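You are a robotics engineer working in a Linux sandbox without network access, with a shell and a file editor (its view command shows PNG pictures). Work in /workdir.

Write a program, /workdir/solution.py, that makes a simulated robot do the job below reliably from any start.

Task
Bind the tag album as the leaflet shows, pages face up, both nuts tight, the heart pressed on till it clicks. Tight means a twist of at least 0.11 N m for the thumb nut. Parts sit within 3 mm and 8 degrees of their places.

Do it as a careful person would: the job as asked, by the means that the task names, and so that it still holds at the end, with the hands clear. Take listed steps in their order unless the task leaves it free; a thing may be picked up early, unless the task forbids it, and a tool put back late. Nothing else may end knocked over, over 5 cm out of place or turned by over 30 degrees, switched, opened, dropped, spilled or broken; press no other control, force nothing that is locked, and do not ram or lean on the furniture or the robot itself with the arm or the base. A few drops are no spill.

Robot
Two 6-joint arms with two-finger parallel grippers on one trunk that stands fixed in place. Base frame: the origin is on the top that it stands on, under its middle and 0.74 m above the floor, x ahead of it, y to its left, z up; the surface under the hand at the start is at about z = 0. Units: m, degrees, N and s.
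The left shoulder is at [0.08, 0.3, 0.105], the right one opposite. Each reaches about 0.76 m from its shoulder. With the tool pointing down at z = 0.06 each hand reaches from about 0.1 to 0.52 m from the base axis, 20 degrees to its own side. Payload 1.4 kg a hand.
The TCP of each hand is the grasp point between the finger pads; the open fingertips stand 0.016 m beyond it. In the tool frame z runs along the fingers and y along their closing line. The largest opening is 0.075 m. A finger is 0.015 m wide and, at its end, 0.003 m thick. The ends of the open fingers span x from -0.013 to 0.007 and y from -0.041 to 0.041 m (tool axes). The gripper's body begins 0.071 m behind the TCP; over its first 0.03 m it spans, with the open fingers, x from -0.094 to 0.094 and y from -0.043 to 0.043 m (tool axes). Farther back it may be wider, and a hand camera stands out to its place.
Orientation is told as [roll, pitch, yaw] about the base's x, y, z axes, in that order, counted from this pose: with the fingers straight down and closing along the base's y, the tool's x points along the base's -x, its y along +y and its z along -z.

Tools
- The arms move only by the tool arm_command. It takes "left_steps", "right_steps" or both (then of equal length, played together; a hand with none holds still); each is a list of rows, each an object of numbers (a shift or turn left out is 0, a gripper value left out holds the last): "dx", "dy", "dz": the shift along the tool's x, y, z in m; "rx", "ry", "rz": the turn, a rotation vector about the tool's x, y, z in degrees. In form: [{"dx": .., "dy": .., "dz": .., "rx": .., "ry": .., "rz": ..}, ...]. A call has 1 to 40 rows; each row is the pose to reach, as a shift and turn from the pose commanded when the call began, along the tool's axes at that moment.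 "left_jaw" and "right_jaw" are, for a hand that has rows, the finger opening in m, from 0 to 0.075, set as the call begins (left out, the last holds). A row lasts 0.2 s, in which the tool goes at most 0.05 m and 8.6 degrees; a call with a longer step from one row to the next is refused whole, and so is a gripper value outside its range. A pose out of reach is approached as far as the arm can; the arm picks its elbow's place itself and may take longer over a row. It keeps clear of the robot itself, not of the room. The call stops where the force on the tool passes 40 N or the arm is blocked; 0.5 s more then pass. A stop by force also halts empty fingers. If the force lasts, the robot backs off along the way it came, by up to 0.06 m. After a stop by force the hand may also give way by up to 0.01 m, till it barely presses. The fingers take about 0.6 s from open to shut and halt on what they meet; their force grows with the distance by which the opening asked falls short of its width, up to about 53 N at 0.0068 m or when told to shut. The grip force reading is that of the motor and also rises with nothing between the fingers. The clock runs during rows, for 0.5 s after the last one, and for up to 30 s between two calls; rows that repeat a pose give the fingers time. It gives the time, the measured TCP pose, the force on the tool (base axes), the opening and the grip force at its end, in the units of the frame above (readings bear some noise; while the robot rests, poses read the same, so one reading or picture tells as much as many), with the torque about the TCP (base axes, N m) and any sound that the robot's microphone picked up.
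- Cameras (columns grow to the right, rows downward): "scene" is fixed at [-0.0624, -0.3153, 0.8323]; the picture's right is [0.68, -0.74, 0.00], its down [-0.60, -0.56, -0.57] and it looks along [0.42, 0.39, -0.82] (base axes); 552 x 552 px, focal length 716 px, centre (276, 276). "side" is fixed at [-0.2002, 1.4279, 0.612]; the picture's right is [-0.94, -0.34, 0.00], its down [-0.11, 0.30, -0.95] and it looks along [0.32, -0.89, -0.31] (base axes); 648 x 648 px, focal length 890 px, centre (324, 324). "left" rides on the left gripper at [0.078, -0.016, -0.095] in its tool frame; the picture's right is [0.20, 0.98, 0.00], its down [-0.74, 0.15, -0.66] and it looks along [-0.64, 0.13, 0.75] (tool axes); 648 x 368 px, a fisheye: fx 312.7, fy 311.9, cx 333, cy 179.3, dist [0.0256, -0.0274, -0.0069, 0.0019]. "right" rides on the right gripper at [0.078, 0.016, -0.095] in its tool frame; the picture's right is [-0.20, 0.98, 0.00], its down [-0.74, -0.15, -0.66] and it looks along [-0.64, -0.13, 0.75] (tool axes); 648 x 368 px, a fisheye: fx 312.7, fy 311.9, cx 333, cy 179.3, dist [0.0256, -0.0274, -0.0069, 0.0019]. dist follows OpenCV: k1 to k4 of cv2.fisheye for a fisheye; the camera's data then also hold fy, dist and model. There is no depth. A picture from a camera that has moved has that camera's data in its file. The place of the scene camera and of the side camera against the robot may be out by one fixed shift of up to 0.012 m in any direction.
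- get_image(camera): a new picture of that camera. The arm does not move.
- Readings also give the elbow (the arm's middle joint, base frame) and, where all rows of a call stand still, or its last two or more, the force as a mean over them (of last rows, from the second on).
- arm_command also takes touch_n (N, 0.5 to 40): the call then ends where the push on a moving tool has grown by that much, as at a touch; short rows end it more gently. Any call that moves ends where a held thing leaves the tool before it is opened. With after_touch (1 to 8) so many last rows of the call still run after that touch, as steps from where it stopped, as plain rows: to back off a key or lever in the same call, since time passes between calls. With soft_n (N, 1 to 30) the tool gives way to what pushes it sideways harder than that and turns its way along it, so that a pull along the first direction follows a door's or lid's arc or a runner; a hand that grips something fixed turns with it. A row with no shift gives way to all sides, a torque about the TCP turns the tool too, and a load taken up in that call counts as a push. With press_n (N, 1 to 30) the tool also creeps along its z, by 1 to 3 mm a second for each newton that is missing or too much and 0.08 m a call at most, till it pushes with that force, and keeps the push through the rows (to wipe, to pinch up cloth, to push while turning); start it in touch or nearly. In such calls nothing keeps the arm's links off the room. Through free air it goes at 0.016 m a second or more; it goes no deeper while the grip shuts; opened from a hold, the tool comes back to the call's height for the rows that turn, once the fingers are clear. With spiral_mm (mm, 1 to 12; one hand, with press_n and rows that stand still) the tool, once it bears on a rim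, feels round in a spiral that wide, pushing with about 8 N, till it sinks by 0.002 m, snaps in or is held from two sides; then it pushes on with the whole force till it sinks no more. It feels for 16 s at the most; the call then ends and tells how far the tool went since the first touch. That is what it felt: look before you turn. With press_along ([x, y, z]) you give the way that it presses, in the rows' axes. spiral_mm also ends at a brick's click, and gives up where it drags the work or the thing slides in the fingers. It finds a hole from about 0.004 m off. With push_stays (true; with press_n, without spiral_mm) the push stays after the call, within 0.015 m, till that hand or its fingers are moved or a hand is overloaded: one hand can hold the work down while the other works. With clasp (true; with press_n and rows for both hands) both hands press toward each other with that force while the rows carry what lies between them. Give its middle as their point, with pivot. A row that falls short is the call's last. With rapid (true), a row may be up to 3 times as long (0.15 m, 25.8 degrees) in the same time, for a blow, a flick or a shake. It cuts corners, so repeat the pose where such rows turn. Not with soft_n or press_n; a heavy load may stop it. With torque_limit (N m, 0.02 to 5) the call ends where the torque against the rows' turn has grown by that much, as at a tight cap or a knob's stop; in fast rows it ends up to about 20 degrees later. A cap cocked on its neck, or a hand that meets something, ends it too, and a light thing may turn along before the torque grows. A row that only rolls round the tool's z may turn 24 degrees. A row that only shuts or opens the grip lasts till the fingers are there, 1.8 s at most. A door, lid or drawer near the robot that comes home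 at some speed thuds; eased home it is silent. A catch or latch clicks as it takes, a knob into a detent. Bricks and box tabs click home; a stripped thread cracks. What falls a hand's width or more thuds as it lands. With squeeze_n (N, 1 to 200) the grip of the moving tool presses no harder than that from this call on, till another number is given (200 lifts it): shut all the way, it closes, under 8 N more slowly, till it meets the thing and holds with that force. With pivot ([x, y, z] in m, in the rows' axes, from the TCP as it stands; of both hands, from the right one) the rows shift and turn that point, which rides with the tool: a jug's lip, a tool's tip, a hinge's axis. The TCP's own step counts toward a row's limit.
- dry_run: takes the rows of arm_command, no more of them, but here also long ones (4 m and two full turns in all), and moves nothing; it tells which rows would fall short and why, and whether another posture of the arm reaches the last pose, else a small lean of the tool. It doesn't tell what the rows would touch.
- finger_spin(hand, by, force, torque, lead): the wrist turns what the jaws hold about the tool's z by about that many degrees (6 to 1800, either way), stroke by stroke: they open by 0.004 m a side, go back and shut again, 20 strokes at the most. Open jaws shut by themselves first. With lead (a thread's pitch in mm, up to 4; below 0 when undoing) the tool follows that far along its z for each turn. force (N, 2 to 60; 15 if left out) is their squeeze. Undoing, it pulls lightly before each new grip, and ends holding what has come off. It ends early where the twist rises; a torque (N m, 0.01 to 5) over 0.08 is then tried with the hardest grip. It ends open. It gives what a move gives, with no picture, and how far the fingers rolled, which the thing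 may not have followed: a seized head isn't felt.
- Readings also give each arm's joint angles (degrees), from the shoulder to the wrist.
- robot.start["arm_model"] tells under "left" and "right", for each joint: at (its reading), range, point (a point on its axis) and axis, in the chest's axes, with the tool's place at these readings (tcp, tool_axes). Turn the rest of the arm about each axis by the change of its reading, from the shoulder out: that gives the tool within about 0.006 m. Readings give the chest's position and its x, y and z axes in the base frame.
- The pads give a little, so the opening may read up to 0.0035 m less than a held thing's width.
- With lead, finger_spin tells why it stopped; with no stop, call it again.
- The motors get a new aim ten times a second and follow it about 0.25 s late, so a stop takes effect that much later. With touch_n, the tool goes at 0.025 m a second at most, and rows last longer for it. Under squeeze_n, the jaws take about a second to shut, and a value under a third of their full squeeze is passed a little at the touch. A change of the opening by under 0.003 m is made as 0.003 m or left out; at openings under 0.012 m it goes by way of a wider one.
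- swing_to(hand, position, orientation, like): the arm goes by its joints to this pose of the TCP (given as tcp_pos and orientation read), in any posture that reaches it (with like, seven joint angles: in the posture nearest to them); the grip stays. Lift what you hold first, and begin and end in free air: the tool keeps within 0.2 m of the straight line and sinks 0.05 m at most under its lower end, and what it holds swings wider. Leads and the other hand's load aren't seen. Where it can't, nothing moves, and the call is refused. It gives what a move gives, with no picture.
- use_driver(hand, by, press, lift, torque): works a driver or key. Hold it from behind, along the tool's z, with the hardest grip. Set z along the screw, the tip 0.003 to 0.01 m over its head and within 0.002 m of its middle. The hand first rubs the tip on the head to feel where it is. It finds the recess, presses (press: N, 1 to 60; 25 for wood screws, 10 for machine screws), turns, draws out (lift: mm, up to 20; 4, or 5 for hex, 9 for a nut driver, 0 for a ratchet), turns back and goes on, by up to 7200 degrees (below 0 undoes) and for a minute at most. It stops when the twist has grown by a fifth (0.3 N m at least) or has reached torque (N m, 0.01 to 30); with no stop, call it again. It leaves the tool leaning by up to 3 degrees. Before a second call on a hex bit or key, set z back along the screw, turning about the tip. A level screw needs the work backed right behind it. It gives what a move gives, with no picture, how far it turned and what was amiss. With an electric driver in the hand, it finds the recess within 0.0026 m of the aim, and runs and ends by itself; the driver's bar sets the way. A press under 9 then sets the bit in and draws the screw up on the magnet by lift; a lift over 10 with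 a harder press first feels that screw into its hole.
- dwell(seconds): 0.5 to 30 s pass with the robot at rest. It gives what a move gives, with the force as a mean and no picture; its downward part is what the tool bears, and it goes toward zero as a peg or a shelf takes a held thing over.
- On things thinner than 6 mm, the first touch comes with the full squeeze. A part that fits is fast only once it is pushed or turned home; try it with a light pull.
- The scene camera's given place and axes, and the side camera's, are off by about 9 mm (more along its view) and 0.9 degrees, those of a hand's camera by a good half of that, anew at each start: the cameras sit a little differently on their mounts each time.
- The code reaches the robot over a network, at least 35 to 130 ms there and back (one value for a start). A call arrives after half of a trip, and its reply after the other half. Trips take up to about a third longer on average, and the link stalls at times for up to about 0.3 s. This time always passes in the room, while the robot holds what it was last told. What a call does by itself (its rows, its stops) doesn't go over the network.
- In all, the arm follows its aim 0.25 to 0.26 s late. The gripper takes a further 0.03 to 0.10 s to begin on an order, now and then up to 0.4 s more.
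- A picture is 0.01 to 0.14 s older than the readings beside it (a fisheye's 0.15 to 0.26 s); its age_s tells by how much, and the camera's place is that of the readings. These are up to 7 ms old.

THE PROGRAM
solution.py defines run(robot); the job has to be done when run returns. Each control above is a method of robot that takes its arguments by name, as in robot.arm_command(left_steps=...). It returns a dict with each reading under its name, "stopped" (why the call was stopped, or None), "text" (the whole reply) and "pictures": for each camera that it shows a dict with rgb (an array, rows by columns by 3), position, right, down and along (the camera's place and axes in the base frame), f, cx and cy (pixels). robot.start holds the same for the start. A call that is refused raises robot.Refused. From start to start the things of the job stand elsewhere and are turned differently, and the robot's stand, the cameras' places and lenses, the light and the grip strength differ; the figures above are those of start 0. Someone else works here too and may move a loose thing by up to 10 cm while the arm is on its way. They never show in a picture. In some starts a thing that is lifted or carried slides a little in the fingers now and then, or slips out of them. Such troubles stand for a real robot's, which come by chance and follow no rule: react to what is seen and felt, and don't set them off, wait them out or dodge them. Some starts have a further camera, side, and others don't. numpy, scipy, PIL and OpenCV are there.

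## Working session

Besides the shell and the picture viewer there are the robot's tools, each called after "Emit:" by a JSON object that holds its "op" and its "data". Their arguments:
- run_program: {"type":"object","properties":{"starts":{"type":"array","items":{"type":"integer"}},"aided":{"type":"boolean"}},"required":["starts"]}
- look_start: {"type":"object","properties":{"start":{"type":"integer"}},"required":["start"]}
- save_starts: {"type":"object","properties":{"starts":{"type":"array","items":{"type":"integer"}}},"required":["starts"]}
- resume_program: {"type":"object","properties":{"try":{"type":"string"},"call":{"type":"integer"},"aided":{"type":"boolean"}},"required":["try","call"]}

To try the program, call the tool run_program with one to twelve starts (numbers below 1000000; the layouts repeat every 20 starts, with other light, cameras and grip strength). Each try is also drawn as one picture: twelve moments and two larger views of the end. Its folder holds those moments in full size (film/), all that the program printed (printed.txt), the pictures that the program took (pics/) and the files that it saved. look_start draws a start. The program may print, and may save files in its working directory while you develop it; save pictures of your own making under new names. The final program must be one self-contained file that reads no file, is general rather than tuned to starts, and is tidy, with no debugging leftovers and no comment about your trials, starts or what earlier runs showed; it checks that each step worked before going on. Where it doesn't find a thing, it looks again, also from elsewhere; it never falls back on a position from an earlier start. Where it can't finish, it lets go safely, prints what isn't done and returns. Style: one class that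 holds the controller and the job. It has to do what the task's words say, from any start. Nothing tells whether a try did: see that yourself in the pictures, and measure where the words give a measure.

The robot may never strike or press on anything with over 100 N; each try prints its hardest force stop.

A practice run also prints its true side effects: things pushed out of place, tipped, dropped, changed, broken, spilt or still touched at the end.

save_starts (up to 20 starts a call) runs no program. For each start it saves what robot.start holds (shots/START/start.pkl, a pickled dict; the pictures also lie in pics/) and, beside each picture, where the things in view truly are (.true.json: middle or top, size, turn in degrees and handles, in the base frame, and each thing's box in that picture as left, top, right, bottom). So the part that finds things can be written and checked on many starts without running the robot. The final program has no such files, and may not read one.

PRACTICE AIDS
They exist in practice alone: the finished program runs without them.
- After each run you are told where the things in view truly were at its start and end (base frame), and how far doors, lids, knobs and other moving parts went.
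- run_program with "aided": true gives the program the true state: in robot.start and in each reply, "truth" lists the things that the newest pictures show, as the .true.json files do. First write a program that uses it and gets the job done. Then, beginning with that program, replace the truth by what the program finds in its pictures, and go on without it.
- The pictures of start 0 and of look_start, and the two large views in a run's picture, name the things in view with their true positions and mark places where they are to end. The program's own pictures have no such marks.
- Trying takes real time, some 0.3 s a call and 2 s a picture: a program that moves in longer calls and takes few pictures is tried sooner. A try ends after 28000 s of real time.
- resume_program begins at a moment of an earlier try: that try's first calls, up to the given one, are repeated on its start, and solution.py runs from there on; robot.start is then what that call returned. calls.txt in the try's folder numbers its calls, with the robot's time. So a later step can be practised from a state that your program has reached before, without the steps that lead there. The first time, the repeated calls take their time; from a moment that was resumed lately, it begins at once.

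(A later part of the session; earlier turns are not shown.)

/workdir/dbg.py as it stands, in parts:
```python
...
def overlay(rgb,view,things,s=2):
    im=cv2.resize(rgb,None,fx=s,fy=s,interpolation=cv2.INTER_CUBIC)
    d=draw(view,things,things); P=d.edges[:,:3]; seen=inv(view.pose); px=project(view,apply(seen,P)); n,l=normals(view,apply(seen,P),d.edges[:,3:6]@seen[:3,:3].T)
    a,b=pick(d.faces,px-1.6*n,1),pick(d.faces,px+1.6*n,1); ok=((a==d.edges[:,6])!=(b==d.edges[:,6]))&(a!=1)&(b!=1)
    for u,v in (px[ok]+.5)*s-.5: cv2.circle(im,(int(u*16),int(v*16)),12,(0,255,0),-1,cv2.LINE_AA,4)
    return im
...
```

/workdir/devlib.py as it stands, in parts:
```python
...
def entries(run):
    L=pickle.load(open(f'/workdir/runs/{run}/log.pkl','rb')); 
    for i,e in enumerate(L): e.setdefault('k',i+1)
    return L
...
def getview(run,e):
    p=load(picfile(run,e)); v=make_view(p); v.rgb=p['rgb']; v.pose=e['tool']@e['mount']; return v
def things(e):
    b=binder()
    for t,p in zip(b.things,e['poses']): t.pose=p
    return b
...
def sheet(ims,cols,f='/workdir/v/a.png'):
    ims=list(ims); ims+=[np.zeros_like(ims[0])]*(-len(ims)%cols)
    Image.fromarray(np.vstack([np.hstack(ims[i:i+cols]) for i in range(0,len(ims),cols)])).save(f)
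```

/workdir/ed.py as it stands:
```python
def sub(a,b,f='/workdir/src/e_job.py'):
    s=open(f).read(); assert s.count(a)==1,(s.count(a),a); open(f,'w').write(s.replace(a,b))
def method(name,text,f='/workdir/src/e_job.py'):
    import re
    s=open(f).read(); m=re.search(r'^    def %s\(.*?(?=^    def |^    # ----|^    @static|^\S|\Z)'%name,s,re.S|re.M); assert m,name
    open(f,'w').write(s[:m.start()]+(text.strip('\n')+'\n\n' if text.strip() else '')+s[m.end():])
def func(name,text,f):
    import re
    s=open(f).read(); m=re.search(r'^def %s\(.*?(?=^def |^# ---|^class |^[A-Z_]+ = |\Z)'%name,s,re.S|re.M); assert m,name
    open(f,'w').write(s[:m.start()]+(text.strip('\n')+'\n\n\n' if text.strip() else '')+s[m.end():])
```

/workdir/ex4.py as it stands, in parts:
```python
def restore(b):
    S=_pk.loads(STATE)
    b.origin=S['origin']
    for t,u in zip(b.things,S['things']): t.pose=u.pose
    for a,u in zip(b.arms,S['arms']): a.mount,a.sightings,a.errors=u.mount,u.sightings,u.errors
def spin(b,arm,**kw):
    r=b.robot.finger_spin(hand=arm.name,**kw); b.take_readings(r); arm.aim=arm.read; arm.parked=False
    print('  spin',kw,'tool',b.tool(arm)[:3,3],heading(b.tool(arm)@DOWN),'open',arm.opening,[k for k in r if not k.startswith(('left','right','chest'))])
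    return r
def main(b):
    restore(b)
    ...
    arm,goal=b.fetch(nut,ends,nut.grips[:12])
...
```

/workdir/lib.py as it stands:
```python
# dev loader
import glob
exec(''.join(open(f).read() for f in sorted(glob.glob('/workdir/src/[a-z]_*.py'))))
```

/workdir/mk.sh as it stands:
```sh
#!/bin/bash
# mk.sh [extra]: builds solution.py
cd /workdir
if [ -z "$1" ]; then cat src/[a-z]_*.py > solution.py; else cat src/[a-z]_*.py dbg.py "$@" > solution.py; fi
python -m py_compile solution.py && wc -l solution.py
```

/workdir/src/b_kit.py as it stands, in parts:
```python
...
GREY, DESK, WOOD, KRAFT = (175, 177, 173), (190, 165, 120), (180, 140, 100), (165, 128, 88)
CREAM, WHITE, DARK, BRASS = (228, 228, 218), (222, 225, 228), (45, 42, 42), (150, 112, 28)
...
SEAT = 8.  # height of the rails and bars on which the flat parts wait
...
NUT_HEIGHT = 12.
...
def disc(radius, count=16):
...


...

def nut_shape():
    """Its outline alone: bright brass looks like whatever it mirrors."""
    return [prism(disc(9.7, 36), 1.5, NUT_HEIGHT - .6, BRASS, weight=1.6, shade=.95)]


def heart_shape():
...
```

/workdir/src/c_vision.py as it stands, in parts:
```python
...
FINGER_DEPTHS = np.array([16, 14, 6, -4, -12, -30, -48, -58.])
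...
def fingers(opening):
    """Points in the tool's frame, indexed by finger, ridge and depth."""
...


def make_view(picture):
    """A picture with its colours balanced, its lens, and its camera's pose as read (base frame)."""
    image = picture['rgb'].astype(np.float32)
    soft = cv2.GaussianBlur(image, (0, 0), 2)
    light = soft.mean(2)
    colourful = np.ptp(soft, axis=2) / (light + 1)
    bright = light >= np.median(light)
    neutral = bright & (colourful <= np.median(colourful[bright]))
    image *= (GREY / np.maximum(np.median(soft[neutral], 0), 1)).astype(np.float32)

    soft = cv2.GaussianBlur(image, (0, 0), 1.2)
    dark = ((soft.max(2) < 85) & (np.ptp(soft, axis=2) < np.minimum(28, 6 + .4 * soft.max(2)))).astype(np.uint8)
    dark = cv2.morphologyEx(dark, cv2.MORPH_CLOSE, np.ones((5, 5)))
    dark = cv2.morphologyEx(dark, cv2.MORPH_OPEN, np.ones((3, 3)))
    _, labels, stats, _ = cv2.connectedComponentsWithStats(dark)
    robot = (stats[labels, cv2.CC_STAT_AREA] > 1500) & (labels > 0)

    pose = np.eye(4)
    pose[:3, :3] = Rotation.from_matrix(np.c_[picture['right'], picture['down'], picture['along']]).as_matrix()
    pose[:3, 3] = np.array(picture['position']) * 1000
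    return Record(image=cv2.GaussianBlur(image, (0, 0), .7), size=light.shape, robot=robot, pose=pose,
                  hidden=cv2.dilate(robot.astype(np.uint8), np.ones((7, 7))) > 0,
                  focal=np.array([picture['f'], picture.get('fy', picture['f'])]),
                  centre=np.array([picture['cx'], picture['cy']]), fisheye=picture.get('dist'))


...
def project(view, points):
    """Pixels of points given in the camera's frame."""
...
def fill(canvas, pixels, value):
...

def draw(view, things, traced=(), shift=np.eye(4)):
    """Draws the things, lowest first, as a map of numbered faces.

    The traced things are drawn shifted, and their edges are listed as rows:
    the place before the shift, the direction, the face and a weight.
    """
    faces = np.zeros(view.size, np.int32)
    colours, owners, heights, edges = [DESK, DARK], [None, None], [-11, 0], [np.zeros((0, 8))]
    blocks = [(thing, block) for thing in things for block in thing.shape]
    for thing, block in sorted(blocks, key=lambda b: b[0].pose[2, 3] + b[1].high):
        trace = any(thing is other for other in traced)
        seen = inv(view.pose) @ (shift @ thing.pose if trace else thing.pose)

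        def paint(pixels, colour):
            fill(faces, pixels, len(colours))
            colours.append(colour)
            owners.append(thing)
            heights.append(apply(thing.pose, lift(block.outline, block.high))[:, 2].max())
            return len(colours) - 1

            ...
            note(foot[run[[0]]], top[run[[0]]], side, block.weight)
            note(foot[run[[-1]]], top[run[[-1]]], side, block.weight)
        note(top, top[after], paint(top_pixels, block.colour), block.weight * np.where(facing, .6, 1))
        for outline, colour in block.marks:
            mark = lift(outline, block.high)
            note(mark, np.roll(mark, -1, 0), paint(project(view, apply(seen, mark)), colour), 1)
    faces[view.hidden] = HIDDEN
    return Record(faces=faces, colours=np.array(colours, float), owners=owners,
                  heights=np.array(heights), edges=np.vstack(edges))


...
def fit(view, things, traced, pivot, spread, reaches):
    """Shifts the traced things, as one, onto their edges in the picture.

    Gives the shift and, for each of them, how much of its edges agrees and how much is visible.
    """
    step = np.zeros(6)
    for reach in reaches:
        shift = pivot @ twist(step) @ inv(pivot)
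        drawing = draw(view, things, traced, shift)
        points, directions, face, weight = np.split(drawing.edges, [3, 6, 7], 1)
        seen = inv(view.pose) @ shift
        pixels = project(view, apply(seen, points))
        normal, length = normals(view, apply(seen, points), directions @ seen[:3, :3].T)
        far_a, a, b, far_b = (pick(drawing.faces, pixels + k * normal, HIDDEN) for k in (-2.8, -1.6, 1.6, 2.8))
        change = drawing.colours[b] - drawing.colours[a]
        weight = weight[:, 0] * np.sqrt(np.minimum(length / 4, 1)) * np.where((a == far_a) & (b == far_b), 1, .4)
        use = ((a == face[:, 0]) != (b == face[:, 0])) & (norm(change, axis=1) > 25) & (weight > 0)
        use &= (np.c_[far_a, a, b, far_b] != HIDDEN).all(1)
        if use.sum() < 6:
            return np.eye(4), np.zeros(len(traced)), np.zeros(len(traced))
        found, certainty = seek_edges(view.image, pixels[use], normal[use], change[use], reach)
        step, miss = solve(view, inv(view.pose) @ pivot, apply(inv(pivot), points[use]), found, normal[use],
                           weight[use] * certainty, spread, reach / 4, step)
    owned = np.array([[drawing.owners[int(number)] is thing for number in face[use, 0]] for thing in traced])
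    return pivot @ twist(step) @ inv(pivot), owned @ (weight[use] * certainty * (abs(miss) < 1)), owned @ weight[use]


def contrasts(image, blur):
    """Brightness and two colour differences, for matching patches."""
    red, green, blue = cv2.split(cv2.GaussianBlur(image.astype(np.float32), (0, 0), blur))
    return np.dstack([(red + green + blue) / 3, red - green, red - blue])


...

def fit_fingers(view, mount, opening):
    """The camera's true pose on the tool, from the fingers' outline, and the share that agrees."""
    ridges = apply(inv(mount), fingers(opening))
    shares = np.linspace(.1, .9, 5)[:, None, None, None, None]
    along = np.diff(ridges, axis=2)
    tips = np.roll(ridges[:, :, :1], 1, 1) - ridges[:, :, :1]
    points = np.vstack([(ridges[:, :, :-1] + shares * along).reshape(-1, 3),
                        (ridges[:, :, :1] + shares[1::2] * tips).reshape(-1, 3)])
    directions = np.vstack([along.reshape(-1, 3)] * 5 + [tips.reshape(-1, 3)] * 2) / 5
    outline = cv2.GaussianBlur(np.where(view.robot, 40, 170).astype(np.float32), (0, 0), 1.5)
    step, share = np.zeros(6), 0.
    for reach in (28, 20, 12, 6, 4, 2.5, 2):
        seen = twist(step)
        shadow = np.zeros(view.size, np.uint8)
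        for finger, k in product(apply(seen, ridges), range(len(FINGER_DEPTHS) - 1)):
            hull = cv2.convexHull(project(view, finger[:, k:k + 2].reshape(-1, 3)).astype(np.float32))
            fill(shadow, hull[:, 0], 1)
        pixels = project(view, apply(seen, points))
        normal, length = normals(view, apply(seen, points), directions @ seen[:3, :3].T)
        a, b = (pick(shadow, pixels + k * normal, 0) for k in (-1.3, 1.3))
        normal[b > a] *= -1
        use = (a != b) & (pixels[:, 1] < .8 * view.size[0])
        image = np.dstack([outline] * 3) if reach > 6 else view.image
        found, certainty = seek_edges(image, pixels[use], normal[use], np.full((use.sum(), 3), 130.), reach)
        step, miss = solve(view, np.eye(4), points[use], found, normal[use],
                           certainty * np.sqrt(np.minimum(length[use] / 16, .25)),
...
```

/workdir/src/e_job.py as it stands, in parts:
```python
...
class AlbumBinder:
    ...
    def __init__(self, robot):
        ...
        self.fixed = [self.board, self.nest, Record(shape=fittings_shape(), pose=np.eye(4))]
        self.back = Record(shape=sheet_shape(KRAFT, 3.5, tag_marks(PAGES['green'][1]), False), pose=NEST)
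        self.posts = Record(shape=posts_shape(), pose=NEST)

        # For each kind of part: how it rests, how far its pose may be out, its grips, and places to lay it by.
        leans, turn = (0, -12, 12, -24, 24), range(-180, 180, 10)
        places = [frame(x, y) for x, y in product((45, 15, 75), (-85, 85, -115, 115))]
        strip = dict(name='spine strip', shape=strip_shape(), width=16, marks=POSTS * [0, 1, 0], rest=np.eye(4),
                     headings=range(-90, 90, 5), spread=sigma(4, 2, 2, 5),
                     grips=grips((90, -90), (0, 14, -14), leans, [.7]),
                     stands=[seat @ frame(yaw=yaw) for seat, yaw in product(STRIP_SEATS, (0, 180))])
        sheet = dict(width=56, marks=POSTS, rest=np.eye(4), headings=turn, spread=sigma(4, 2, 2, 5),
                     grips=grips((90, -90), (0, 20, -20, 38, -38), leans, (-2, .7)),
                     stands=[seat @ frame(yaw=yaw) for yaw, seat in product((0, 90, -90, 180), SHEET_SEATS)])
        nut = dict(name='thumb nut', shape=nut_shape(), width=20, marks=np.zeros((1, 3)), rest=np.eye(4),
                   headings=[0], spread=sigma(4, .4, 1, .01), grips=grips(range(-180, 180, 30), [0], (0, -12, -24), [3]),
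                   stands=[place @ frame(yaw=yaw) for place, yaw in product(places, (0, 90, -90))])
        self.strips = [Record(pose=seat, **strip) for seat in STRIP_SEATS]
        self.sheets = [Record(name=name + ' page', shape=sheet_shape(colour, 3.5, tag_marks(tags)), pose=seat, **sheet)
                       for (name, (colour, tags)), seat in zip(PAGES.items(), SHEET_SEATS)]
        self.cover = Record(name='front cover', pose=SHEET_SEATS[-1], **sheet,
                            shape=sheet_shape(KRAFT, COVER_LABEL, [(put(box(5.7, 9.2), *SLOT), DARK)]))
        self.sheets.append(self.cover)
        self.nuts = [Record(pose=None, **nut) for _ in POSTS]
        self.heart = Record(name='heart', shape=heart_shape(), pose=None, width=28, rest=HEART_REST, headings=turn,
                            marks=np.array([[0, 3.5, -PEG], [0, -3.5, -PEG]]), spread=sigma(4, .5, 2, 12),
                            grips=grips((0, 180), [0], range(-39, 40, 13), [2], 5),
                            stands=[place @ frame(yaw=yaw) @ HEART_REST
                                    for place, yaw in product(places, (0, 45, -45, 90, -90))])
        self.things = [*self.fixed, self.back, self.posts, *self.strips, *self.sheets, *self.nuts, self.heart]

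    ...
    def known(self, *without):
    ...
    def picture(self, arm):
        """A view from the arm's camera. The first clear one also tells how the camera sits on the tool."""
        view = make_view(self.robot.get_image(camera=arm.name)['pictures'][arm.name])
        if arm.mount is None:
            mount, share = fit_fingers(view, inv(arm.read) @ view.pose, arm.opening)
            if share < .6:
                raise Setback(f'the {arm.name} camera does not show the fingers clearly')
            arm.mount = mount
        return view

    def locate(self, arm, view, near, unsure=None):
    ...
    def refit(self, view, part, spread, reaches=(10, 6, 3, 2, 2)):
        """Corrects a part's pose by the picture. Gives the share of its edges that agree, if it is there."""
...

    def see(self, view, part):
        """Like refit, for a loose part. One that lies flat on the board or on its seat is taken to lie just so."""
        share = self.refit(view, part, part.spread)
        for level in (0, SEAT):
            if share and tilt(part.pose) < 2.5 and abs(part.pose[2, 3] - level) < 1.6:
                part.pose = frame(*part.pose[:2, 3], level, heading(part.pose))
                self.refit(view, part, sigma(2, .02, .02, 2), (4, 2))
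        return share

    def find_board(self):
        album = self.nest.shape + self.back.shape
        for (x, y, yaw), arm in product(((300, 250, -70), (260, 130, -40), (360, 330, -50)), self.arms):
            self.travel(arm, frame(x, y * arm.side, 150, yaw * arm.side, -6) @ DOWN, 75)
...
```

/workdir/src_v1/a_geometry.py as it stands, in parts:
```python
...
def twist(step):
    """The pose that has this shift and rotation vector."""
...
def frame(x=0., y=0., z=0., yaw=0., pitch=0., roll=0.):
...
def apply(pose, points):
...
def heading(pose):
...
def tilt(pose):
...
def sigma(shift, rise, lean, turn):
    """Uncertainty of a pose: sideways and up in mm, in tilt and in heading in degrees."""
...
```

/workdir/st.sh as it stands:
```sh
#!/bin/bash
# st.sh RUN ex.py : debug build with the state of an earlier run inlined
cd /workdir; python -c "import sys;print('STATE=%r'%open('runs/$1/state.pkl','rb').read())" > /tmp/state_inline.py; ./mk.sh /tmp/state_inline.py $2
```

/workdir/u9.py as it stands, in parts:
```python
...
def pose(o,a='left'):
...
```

View /workdir/v/a.png

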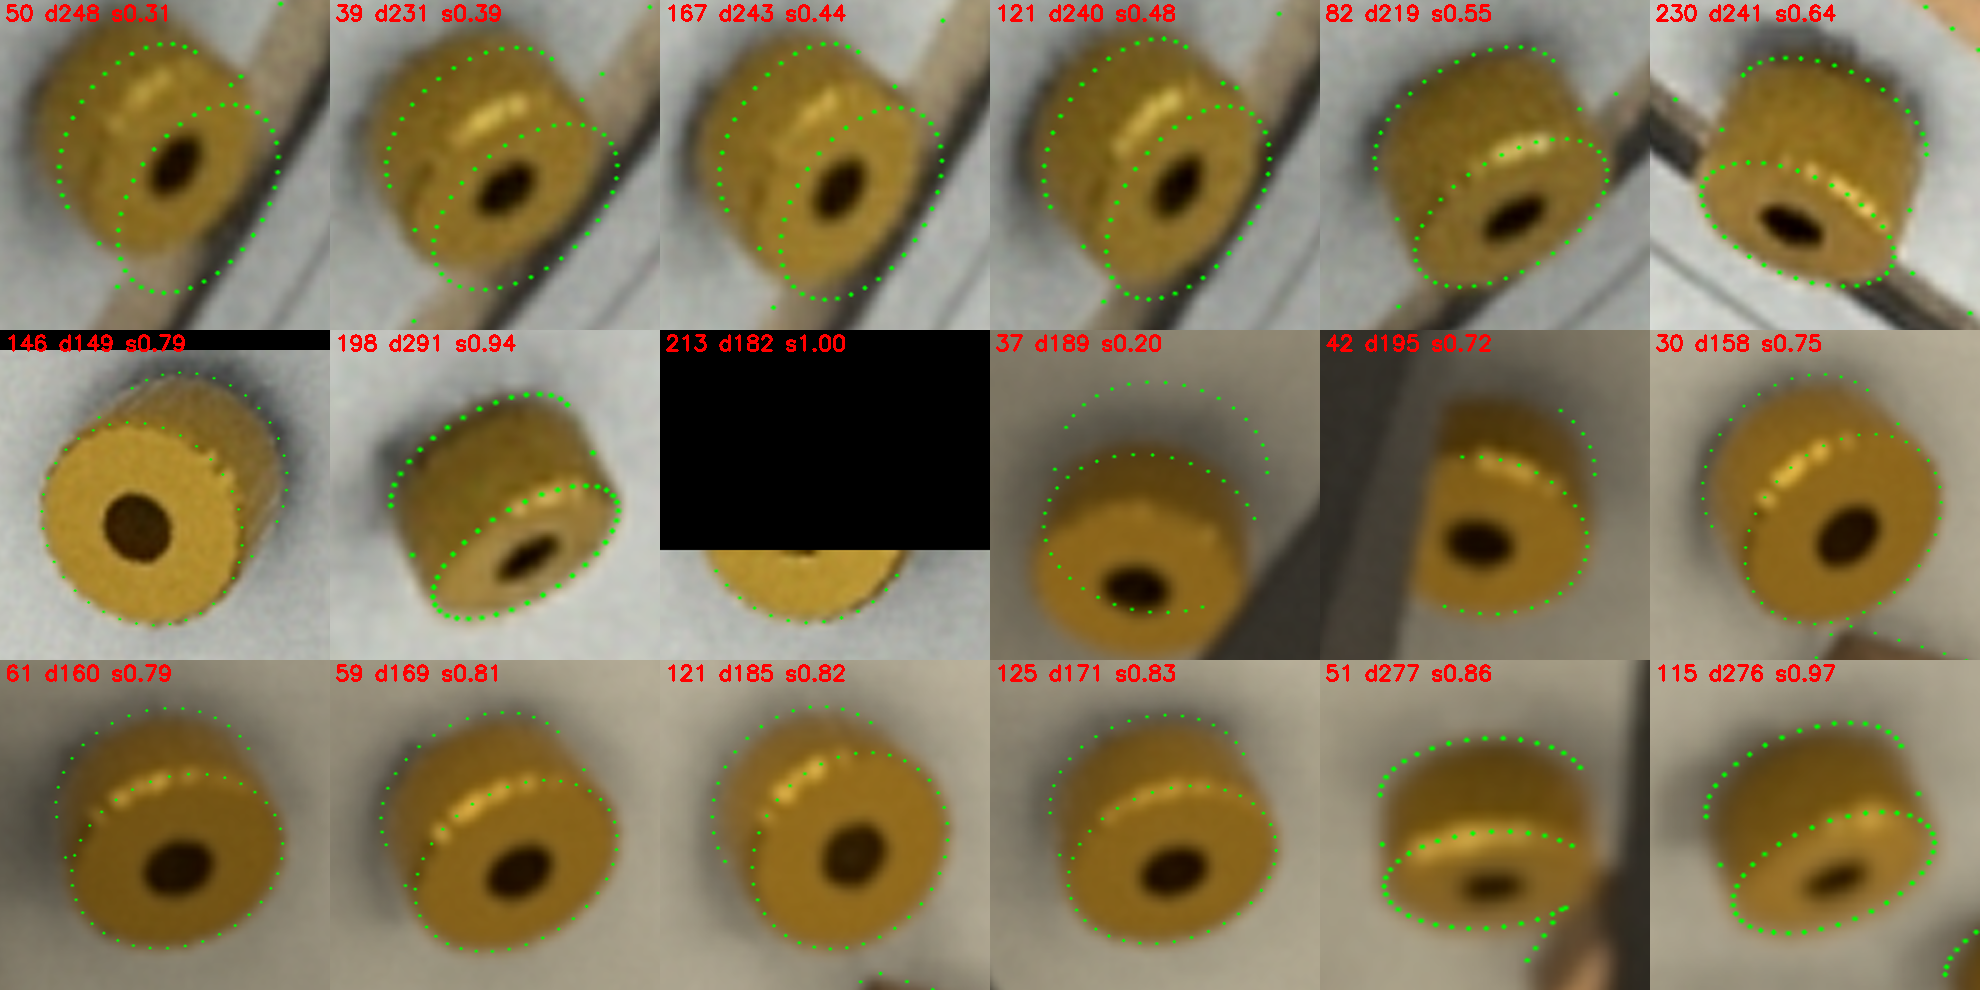

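```bash
cd /workdir; python - <<'E'
from ed import *
K='/workdir/src/b_kit.py'; V='/workdir/src/c_vision.py'
func('nut_shape','''
def nut_shape():
    return [prism(disc(9.7, 28), 2, NUT_HEIGHT - .6, BRASS, weight=1, shade=.95, shiny=True),
            prism(disc(9, 28), NUT_HEIGHT - .6, NUT_HEIGHT, np.multiply(BRASS, .8), [(disc(3.07), DARK)], 1.2, 1.25, True)]
''',K)
func('prism','''
def prism(outline, low, high, colour, marks=(), weight=.7, shade=.62, shiny=False):
    """An upright prism with flat marks on its top. The weight says how far its edges are trusted."""
    return Record(outline=outline, low=low, high=high, colour=np.array(colour, float),
                  marks=marks, weight=weight, shade=shade, shiny=shiny)
''',K)
sub("colours, owners, heights, edges = [DESK, DARK], [None, None], [-11, 0], [np.zeros((0, 8))]","colours, owners, heights, shiny, edges = [DESK, DARK], [None, None], [-11, 0], [False, False], [np.zeros((0, 8))]",V)
sub("            owners.append(thing)\n","            owners.append(thing)\n            shiny.append(block.shiny)\n",V)
sub("heights=np.array(heights), edges","heights=np.array(heights), shiny=np.array(shiny), edges",V)
sub('''    return pivot @ twist(step) @ inv(pivot), owned @ (weight[use] * certainty * (abs(miss) < 1)), owned @ weight[use]
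''','''    agree = weight[use] * certainty * (abs(miss) < 1)
    mirrored = drawing.shiny[a[use]] & drawing.shiny[b[use]]  # a reflection may wipe out edges within bright metal
    return pivot @ twist(step) @ inv(pivot), owned @ agree, owned @ np.where(mirrored, agree, weight[use])
''',V)
E
python u10.py | sed 's/np.float64//g'; python u11.py
```

```text
016_start0 0 1 [162.74 133.11  13.16   0.1    0.95  18.82] [0. 0. 0. 0. 0. 0.] [0.95]
016_start0 1 1 [179.68  42.04 -74.48   0.09   0.76  26.75] [0. 0. 0. 0. 0. 0.] [0.76]
   search 5 [((0.95), 17, array([133.,  13.])), ((0.76), 27, array([ 42., -74.])), ((0.11), 9, array([160., -28.])), ((0.25), 14, array([ 59., -10.])), ((0.32), 14, array([ 49., -73.]))]
014_start0 0 10 [222.24 133.91  12.55   0.05   0.64  27.56] [4.45 0.89 0.36 0.03 0.08 3.25] [0.44 0.62 0.63 0.63 0.66]
014_start0 1 16 [166.91  43.3  -73.98   0.15   0.85  24.89] [19.59  0.43  0.55  0.07  0.08  5.22] [0.7  0.73 0.74 0.79 0.79]
   search 5 [((0.98), 24, array([ 43., -74.])), ((0.82), 23, array([133.,  12.])), ((0.46), 15, array([147., 137.])), ((0.93), 10, array([ -21., -233.])), ((0.41), 18, array([146.,  88.]))]
   search 8 [((0.92), 25, array([ 43., -74.])), ((0.7), 19, array([133.,  13.])), ((0.48), 14, array([ 140., -120.])), ((0.37), 13, array([142.,  70.])), ((0.48), 16, array([ 139., -192.]))]
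   search 10 [((0.64), 18, array([133.,  13.])), ((0.45), 11, array([127.,  11.])), ((0.47), 10, array([ 36., -76.])), ((0.33), 11, array([140., 134.])), ((0.42), 11, array([139.,  80.]))]
014_start4 0 33 [179.18  39.11 -19.35   0.09   0.84  29.64] [16.21  0.09  0.08  0.07  0.07  3.42] [0.59 0.62 0.75 0.78 0.8 ]
014_start4 1 31 [176.67  64.31  26.8    0.12   0.8   30.98] [19.38  0.08  0.09  0.07  0.04  1.67] [0.69 0.74 0.75 0.76 0.76]
   search 5 [((0.94), 26, array([ 39., -19.])), ((0.41), 13, array([151., 145.])), ((0.54), 11, array([153.,  -7.])), ((0.83), 11, array([ -20., -235.])), ((0.74), 14, array([ -21., -190.]))]
   search 7 [((0.89), 27, array([ 39., -19.])), ((0.85), 26, array([64., 27.])), ((0.47), 12, array([153., -40.])), ((0.4), 13, array([152.,  24.])), ((0.37), 14, array([149., 170.]))]
   search 10 [((0.89), 24, array([ 39., -19.])), ((0.98), 22, array([64., 27.])), ((0.55), 14, array([127., -74.])), ((0.3), 10, array([151., 101.])), ((0.17), 8, array([-153.,  130.]))]
```

```bash
cd /workdir; python - <<'E'
from ed import *
V='/workdir/src/c_vision.py'
sub('''def contrasts(image, blur):''','''def hue_miss(view, things, thing):
    """How far the picture's colours, brightness aside, are from those of a thing in its place."""
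    drawing = draw(view, things)
    mine = np.array([owner is thing for owner in drawing.owners])[drawing.faces]
    seen, meant = (colours / (colours.sum(1, keepdims=True) + 20)
                   for colours in (view.image[mine], drawing.colours[drawing.faces[mine]]))
    return np.median(norm(seen - meant, axis=1)) if mine.any() else 1.


def contrasts(image, blur):''',V)
method('see','''
    def see(self, view, part):
        """Like refit, for a loose part. One that lies flat on the board or on its seat is taken to lie just so."""
        share = self.refit(view, part, part.spread)
        if not share or hue_miss(view, self.known(), part) > part.hue:
            return 0
        for level in (0, SEAT):
            if tilt(part.pose) < 2.5 and abs(part.pose[2, 3] - level) < 1.6:
                part.pose = frame(*part.pose[:2, 3], level, heading(part.pose))
                self.refit(view, part, sigma(2, .02, .02, 2), (4, 2))
        return share
''')
sub("headings=range(-90, 90, 5), spread","headings=range(-90, 90, 5), hue=.12, spread")
sub("headings=turn, spread=sigma(4, 2, 2, 5),","headings=turn, hue=.2, spread=sigma(4, 2, 2, 5),")
sub("headings=[0], spread","headings=[0], hue=.13, spread")
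sub("spread=sigma(4, .5, 2, 12)","hue=.25, spread=sigma(4, .5, 2, 12)")
E
cat > u12.py <<'E'
from devlib import *
for run in ('016_start0','014_start0','014_start4'):
    L=entries(run); ref=things(entries(run if run!='016_start0' else '014_start0')[-1]); H={}
    for e in L[::2]:
        if not e['ok']: continue
        v=getview(run,e); b=things(e)
        for n,r in zip(b.nuts,ref.nuts): n.pose=r.pose
        for n in b.things[5:]:
            d=norm(v.pose[:3,3]-n.pose[:3,3])
            if d>300: continue
            sh,(a,),(vis,)=fit(v,b.known(),[n],n.pose,n.spread,(2,))
            if vis>12 and a>.55*vis: H.setdefault(n.name,[]).append(hue_miss(v,b.known(),n))
    print(run,{k:(round(float(np.median(x)),2),round(float(max(x)),2)) for k,x in H.items()})
E
python u12.py; ./st.sh 014_start0 ex4.py
```

```text
016_start0 {'front cover': (0.03, 0.03), 'thumb nut': (0.07, 0.08), 'heart': (0.06, 0.06)}
014_start0 {'green page': (0.03, 0.05), 'pink page': (0.02, 0.04), 'spine strip': (0.01, 0.02), 'front cover': (0.02, 0.02), 'thumb nut': (0.07, 0.1), 'blue page': (0.03, 0.06), 'heart': (0.06, 0.11)}
014_start4 {'green page': (0.03, 0.05), 'pink page': (0.02, 0.02), 'thumb nut': (0.04, 0.08), 'spine strip': (0.01, 0.01), 'front cover': (0.01, 0.02), 'heart': (0.06, 0.06), 'blue page': (0.02, 0.05)}
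1248 solution.py
```

Emit:
{"op": "resume_program", "data": {"try": "014_start0", "call": 278, "aided": true}}

```text
start 0: the program ran to its end; ended at 690 s after 7 calls; force stops 0; side effects: none; picture: runs/017_start0/film.png
truly, at the start (base frame, m): spine strip middle [0.307, -0.045, 0.021], turned 0.0 degrees; album page middle [0.377, 0.27, 0.022], turned -90.0 degrees; spine strip middle [0.307, -0.091, 0.021], turned 0.0 degrees; album page middle [0.277, 0.27, 0.022], turned -90.0 degrees; spine strip middle [0.307, -0.137, 0.021], turned 0.0 degrees; album page middle [0.472, 0.27, 0.022], turned -90.0 degrees; spine strip middle [0.307, -0.183, 0.021], turned 0.0 degrees; album front cover middle [0.467, -0.125, 0.023], turned -90.0 degrees; thumb nut middle [0.415, -0.004, 0.017], turned -146.0 degrees; thumb nut middle [0.505, 0.083, 0.017], turned 89.0 degrees; heart brad middle [0.417, 0.07, 0.018], turned 41.0 degrees; folded teal t-shirt middle [0.332, -0.334, 0.03], turned -89.0 degrees; folded teal t-shirt middle [0.338, -0.329, 0.01], turned -91.0 degrees; yellow t-shirt middle [0.364, 0.483, 0.037], its own corners (two of the hem, then the upper outer ends) [[0.378, 0.434, 0.005], [0.318, 0.452, 0.006], [0.277, 0.481, 0.005], [0.377, 0.518, 0.006]], the middle of its top edge [0.318, 0.465, 0.051], 18% lying open; t-shirt basket middle [0.352, 0.48, 0.033], turned 0.0 degrees; album kit board middle [0.372, 0.07, 0.01], turned -90.0 degrees
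truly, at the end (base frame, m): spine strip middle [0.357, 0.07, 0.015], turned -90.0 degrees; album page middle [0.338, 0.07, 0.021], turned -90.0 degrees; spine strip middle [0.356, 0.069, 0.022], turned -91.0 degrees; album page middle [0.337, 0.07, 0.027], turned -90.0 degrees; spine strip middle [0.356, 0.069, 0.029], turned 90.0 degrees; album page middle [0.337, 0.07, 0.034], turned -90.0 degrees; spine strip middle [0.356, 0.07, 0.036], turned 90.0 degrees; album front cover middle [0.338, 0.07, 0.042], turned -90.0 degrees; thumb nut middle [0.415, -0.004, 0.017], turned -146.0 degrees; thumb nut middle [0.505, 0.083, 0.017], turned 89.0 degrees; heart brad middle [0.417, 0.07, 0.018], turned 41.0 degrees; album kit board middle [0.372, 0.07, 0.01], turned -90.0 degrees; album leaflet middle [0.638, 0.053, 0.133], turned -91.0 degrees; folded teal t-shirt middle [0.332, -0.334, 0.03], turned -89.0 degrees; album back cover middle [0.337, 0.07, 0.029], turned -90.0 degrees; folded teal t-shirt middle [0.338, -0.329, 0.01], turned -91.0 degrees
TAKE 3 thumb nut left grip [ 0.  0. 20.] [90.  0.  0.]
  look 5 left True tcp [134.79  13.42  41.19] err [ 1.6   0.62 -1.38] [0.34 0.72 0.01]
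    refit thumb nut share 0.95 vis 16 [133.29  12.63   0.06] [0.   0.01 0.18] 
    refit thumb nut share 0.92 vis 15 [133.25  12.63   0.  ] [0.01 0.   0.  ] 
  look 7 left True tcp [132.75  12.65  21.72] err [-0.39 -0.32  1.16] [ 0.34 -0.45  0.06]
Traceback (most recent call last):
  File "solution.py", line 1222, in run
    try: main(b)
         ~~~~^^^
  File "solution.py", line 1239, in main
    arm,goal=b.fetch(nut,ends,nut.grips[:12])
             ~~~~~~~^^^^^^^^^^^^^^^^^^^^^^^^^
  File "solution.py", line 1060, in fetch
    self.take(arm, part, grip)
    ~~~~~~~~~^^^^^^^^^^^^^^^^^
  File "solution.py", line 1209, in take
    super().take(arm,part,grip); print('  held: opening %.1f grip'%arm.opening,arm.grip[:3,3],Rotation.from_matrix((arm.grip@DOWN)[:3,:3]).as_euler('ZYX',degrees=True))
    ~~~~~~~~~~~~^^^^^^^^^^^^^^^
  File "solution.py", line 1011, in take
    raise Setback(f'the {part.name} is no longer where it was')
<run_path>.Setback: the thumb nut is no longer where it was

cpu 1.151548277 t 689.7
```

```bash
cd /workdir; python - <<'E'
from devlib import *
L=entries('017_start0'); o=[]
for e in L:
    v=getview('017_start0',e); b=things(e)
    n=b.nuts[0]; n.pose=frame(133.25,12.63)
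    for r in ((10,6,3,2,2),(4,2,2)):
        sh,a,vis=fit(v,b.known(),[n],n.pose,n.spread,r); print((sh@n.pose)[:3,3],a,vis,hue_miss(v,b.known(),n))
    im=overlay(v.rgb,v,b.known(),2); im[cv2.resize(v.hidden.astype(np.uint8),None,fx=2,fy=2)>0,0]+=60
    o.append(im[:,200:1150])
sheet(o,2)
E
```

```text
[133.24  12.62   0.04] [15.8] [16.67] 0.07759559981513756
[133.25  12.63   0.04] [15.56] [16.83] 0.07759559981513756
[133.11  12.68   0.  ] [2.09] [2.09] 0.0963297849357872
[133.1   12.68   0.  ] [2.14] [2.14] 0.0963297849357872
```

View /workdir/v/a.png

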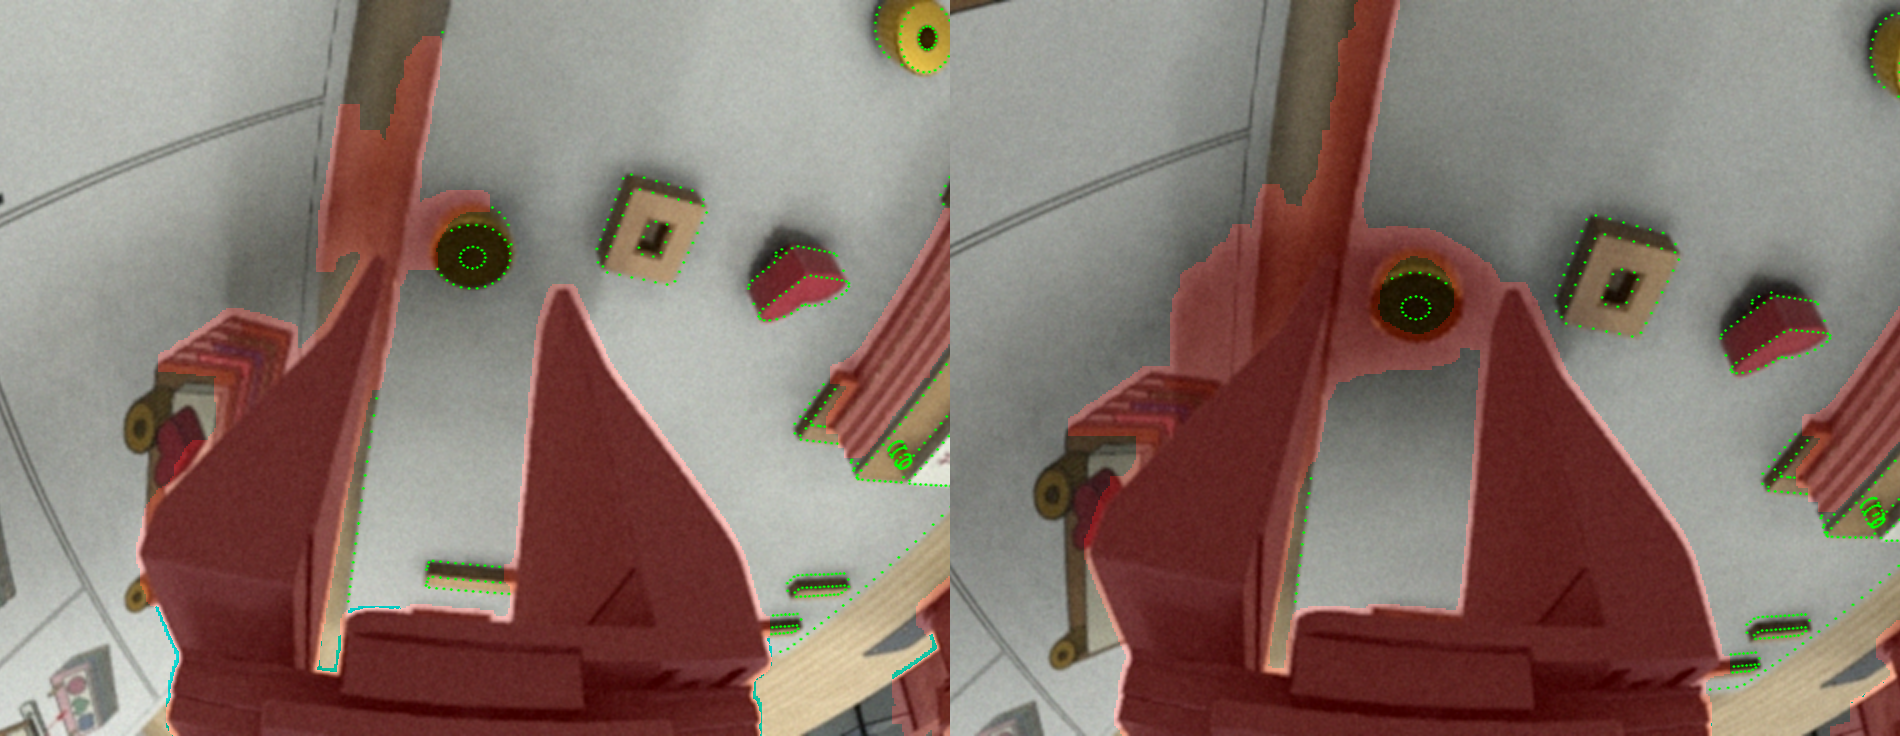

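```bash
cd /workdir; python - <<'E'
from ed import *
V='/workdir/src/c_vision.py'
sub('''size=light.shape, robot=robot, pose=pose,
                  hidden=cv2.dilate(robot.astype(np.uint8), np.ones((7, 7))) > 0,
''','''size=light.shape, dark=dark, pose=pose,
''',V)
sub("    robot = (stats[labels","    dark = (stats[labels",V)
sub("np.where(view.robot, 40, 170)","np.where(view.dark, 40, 170)",V)
sub('''        shadow = np.zeros(view.size, np.uint8)
        for finger, k in product(apply(seen, ridges), range(len(FINGER_DEPTHS) - 1)):
            hull = cv2.convexHull(project(view, finger[:, k:k + 2].reshape(-1, 3)).astype(np.float32))
            fill(shadow, hull[:, 0], 1)
''','''        shadow = draw_fingers(view, apply(seen, ridges))
''',V)
sub('''def fit_fingers(view''','''def draw_fingers(view, ridges):
    """A map of what the fingers cover, from their ridges in the camera's frame."""
    shadow = np.zeros(view.size, np.uint8)
    for finger, k in product(ridges, range(len(FINGER_DEPTHS) - 1)):
        hull = cv2.convexHull(project(view, finger[:, k:k + 2].reshape(-1, 3)).astype(np.float32))
        fill(shadow, hull[:, 0], 1)
    return shadow


def hide_hand(view, mount, opening):
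    """Marks what the hand covers: the fingers, and whatever is dark from their roots on down."""
    ridges = apply(inv(mount), fingers(opening))
    root = project(view, ridges[:, 0, -2])[:, 1].min()
    body = view.dark & (np.arange(view.size[0]) > root)[:, None]
    view.hidden = cv2.dilate(draw_fingers(view, ridges) | body, np.ones((7, 7))) > 0


def fit_fingers(view''',V)
sub('''            arm.mount = mount
        return view''','''            arm.mount = mount
        hide_hand(view, arm.mount, arm.opening)
        return view''')
sub("v.pose=e['tool']@e['mount']; return v","v.pose=e['tool']@e['mount']; hide_hand(v,e['mount'],e['opening']); return v",'/workdir/devlib.py')
s=open('/workdir/src/e_job.py').read()
for a in ("hue=.12, ","hue=.2, ","hue=.13, ","hue=.25, "): s=s.replace(a,"")
s=s.replace("part) > part.hue:","part) > .15:")
open('/workdir/src/e_job.py','w').write(s)
E
python - <<'E'
from devlib import *
o=[]
for run,ns in (('017_start0',(7,)),('014_start0',(22,50,270)),('014_start4',(119,7))):
  for e in entries(run):
    if e['n'] not in ns: continue
    v=getview(run,e); im=v.rgb.astype(int); im[v.hidden,0]+=60; o.append(np.clip(im,0,255).astype(np.uint8))
sheet(o,3)
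E
./st.sh 014_start0 ex4.py
```

```text
1262 solution.py
```

View /workdir/v/a.png

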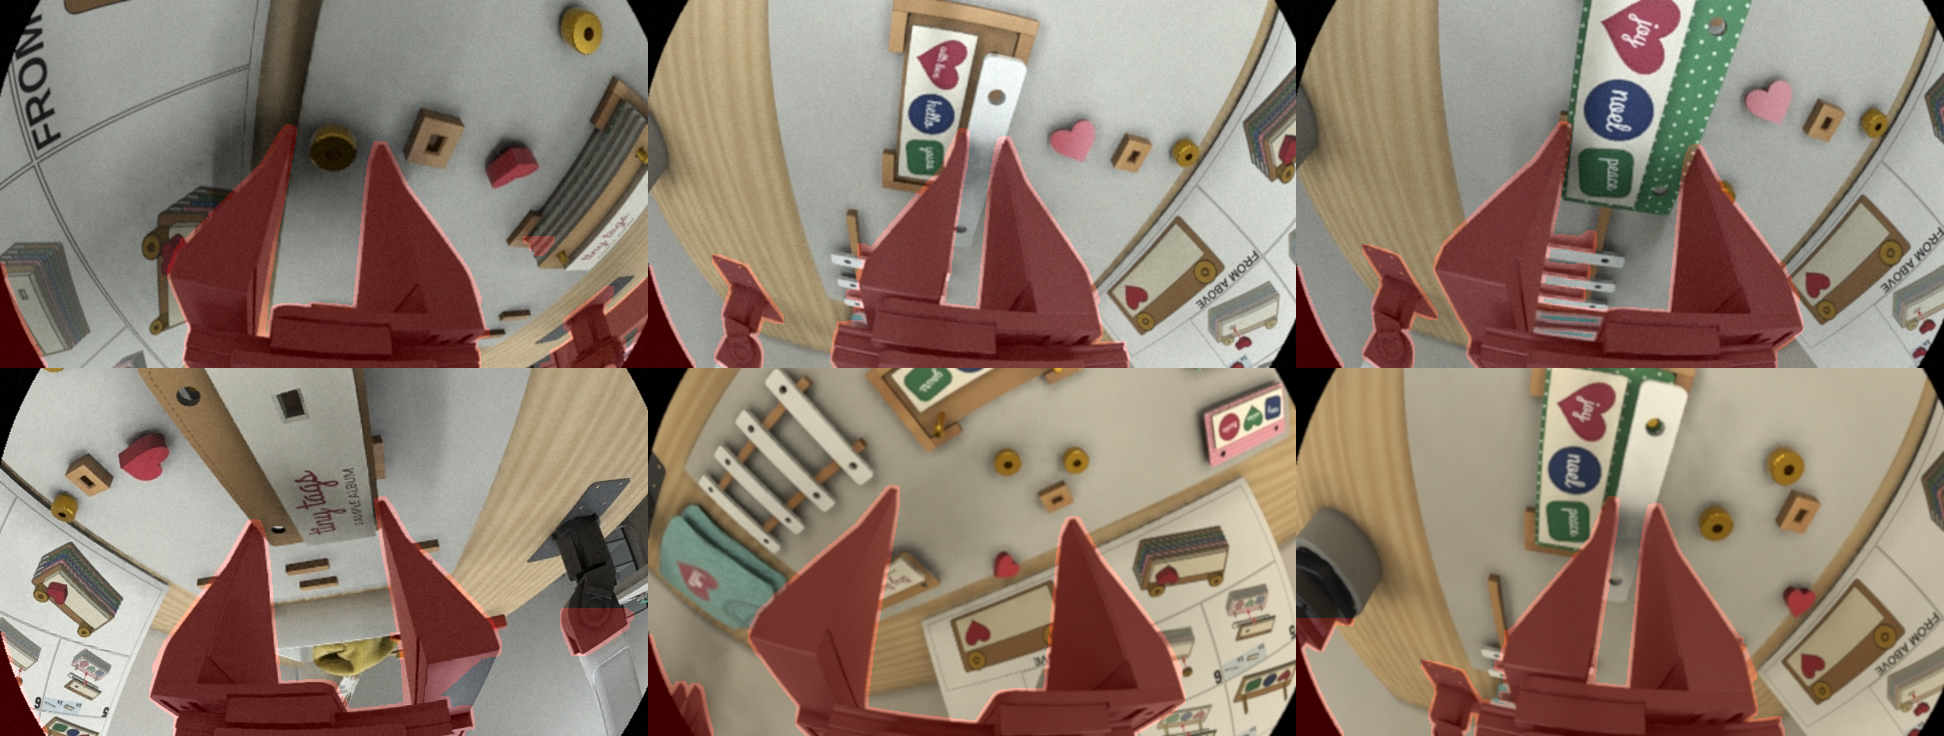

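```bash
cd /workdir; python - <<'E'
from ed import *
V='/workdir/src/c_vision.py'
func('hide_hand','''
def hide_hand(view, mount, opening):
    """Marks as hidden the fingers, and whatever is dark below their roots or at the rim of the lens."""
    ridges = apply(inv(mount), fingers(opening))
    row, column = np.indices(view.size)
    body = row > project(view, ridges[:, 0, -2])[:, 1].min()
    rim = np.hypot(column - view.centre[0], row - view.centre[1]) > view.focal[0]
    view.hidden = cv2.dilate(draw_fingers(view, ridges) | (view.dark & (body | rim)), np.ones((7, 7))) > 0
''',V)
E
./st.sh 014_start0 ex4.py
```

```text
1263 solution.py
```

Emit:
{"op": "resume_program", "data": {"try": "014_start0", "call": 278, "aided": true}}

```text
start 0: the program ran to its end; ended at 740 s after 30 calls; force stops 0; side effects: album nut is still touched; picture: runs/018_start0/film.png
truly, at the start (base frame, m): spine strip middle [0.307, -0.045, 0.021], turned 0.0 degrees; album page middle [0.377, 0.27, 0.022], turned -90.0 degrees; spine strip middle [0.307, -0.091, 0.021], turned 0.0 degrees; album page middle [0.277, 0.27, 0.022], turned -90.0 degrees; spine strip middle [0.307, -0.137, 0.021], turned 0.0 degrees; album page middle [0.472, 0.27, 0.022], turned -90.0 degrees; spine strip middle [0.307, -0.183, 0.021], turned 0.0 degrees; album front cover middle [0.467, -0.125, 0.023], turned -90.0 degrees; thumb nut middle [0.415, -0.004, 0.017], turned -146.0 degrees; thumb nut middle [0.505, 0.083, 0.017], turned 89.0 degrees; heart brad middle [0.417, 0.07, 0.018], turned 41.0 degrees; folded teal t-shirt middle [0.332, -0.334, 0.03], turned -89.0 degrees; folded teal t-shirt middle [0.338, -0.329, 0.01], turned -91.0 degrees; yellow t-shirt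 middle [0.364, 0.483, 0.037], its own corners (two of the hem, then the upper outer ends) [[0.378, 0.434, 0.005], [0.318, 0.452, 0.006], [0.277, 0.481, 0.005], [0.377, 0.518, 0.006]], the middle of its top edge [0.318, 0.465, 0.051], 18% lying open; t-shirt basket middle [0.352, 0.48, 0.033], turned 0.0 degrees; album kit board middle [0.372, 0.07, 0.01], turned -90.0 degrees
truly, at the end (base frame, m): album page middle [0.338, 0.07, 0.021], turned -90.0 degrees; album page middle [0.338, 0.07, 0.028], turned -90.0 degrees; album page middle [0.338, 0.07, 0.034], turned -90.0 degrees; album front cover middle [0.338, 0.07, 0.042], turned -90.0 degrees; thumb nut middle [0.415, -0.004, 0.017], turned -146.0 degrees; thumb nut middle [0.357, 0.03, 0.053], turned -1.0 degrees; heart brad middle [0.417, 0.07, 0.018], turned 41.0 degrees; album back cover middle [0.338, 0.07, 0.029], turned -90.0 degrees; album kit board middle [0.372, 0.07, 0.01], turned -90.0 degrees; folded teal t-shirt middle [0.332, -0.334, 0.03], turned -89.0 degrees; folded teal t-shirt middle [0.338, -0.329, 0.01], turned -91.0 degrees; album leaflet middle [0.638, 0.053, 0.133], turned -91.0 degrees
p [133.33  12.7   20.7 ] err [-0.04 -0.15  0.17] [-0.11 -0.03  0.09]
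    refit thumb nut share 0.75 vis 21 [133.11  12.72   0.12] [-0.   -0.09  0.46] 
    refit thumb nut share 0.76 vis 21 [133.05  12.77   0.  ] [-0. -0.  0.] 
    refit thumb nut share 0.83 vis 15 [132.89  13.38  19.79] [0.3  0.88 1.09] 
  look 12 left True tcp [133.03  13.27  40.45] err [0.06 0.86 0.06] [-0.19 -0.07  0.2 ]
  held: opening 19.2 grip [-0.18  0.28 20.66] [90.05  1.22 -0.95]
    refit thumb nut share 0.84 vis 13 [-15.64 -38.99  48.61] [-89.96   0.19   0.76] 
  look 14 left True tcp [-15.29 -38.91  68.94] err [-0.69  0.76  0.02] [ 0.01 -0.15  0.04]
    refit thumb nut share 0.80 vis 15 [-16.67 -39.87  39.03] [-90.19  -0.14  -0.27] 
  look 16 left True tcp [-15.85 -39.66  59.15] err [-0.26  0.43 -0.15] [-0.02  0.05 -0.04]
    refit thumb nut share 0.82 vis 17 [-16.76 -40.3   38.65] [-90.11   0.07  -0.63] 
  look 18 left True tcp [-15.49 -40.2   58.94] err [ 0.09 -0.25 -0.01] [-0.05 -0.03 -0.01]
    refit thumb nut share 0.82 vis 16 [-16.76 -40.34  37.95] [-90.03   0.09   0.47] 
  look 20 left True tcp [-15.49 -40.13  57.87] err [-0.09 -0.16 -0.18] [ 0.05  0.04 -0.02]
    refit thumb nut share 0.83 vis 18 [-17.12 -40.41  38.76] [-90.02  -0.27   0.01] 
  look 22 left True tcp [-15.41 -40.1   58.41] err [-0.67 -0.21  0.16] [-0.03 -0.1   0.  ]
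    refit thumb nut share 0.83 vis 18 [-17.41 -40.35  39.44] [-90.01  -0.33   0.12] 
  look 24 left True tcp [-15.49 -40.02  58.81] err [0.22 0.28 0.1 ] [-0.04  0.    0.02]
    refit thumb nut share 0.83 vis 17 [-17.41 -40.43  38.75] [-90.08   0.15  -0.1 ] 
  look 26 left True tcp [-15.14 -40.23  57.87] err [ 0.09 -0.28 -0.11] [ 0.03  0.06 -0.06]
    refit thumb nut share 0.82 vis 17 [-17.61 -40.63  39.24] [-90.03  -0.23  -0.38] 
  look 28 left True tcp [-15.1  -40.24  58.26] err [-0.57 -0.71 -0.22] [ 0.06  0.03 -0.07]
    refit thumb nut share 0.83 vis 18 [-17.84 -40.28  39.44] [-90.08   0.35  -0.38] 
  look 30 left True tcp [-15.06 -39.94  58.2 ] err [-0.06 -0.2   0.13] [-0.04  0.05  0.07]
Traceback (most recent call last):
  File "solution.py", line 1237, in run
    try: main(b)
         ~~~~^^^
  File "solution.py", line 1256, in main
    b.bring(arm,hover); b.align(arm,hover,.4)
                        ~~~~~~~^^^^^^^^^^^^^^
  File "solution.py", line 1091, in align
    raise Setback(f'the {arm.held.name} does not come to rest over its place')
<run_path>.Setback: the thumb nut does not come to rest over its place

cpu 4.582530975 t 740.2
```

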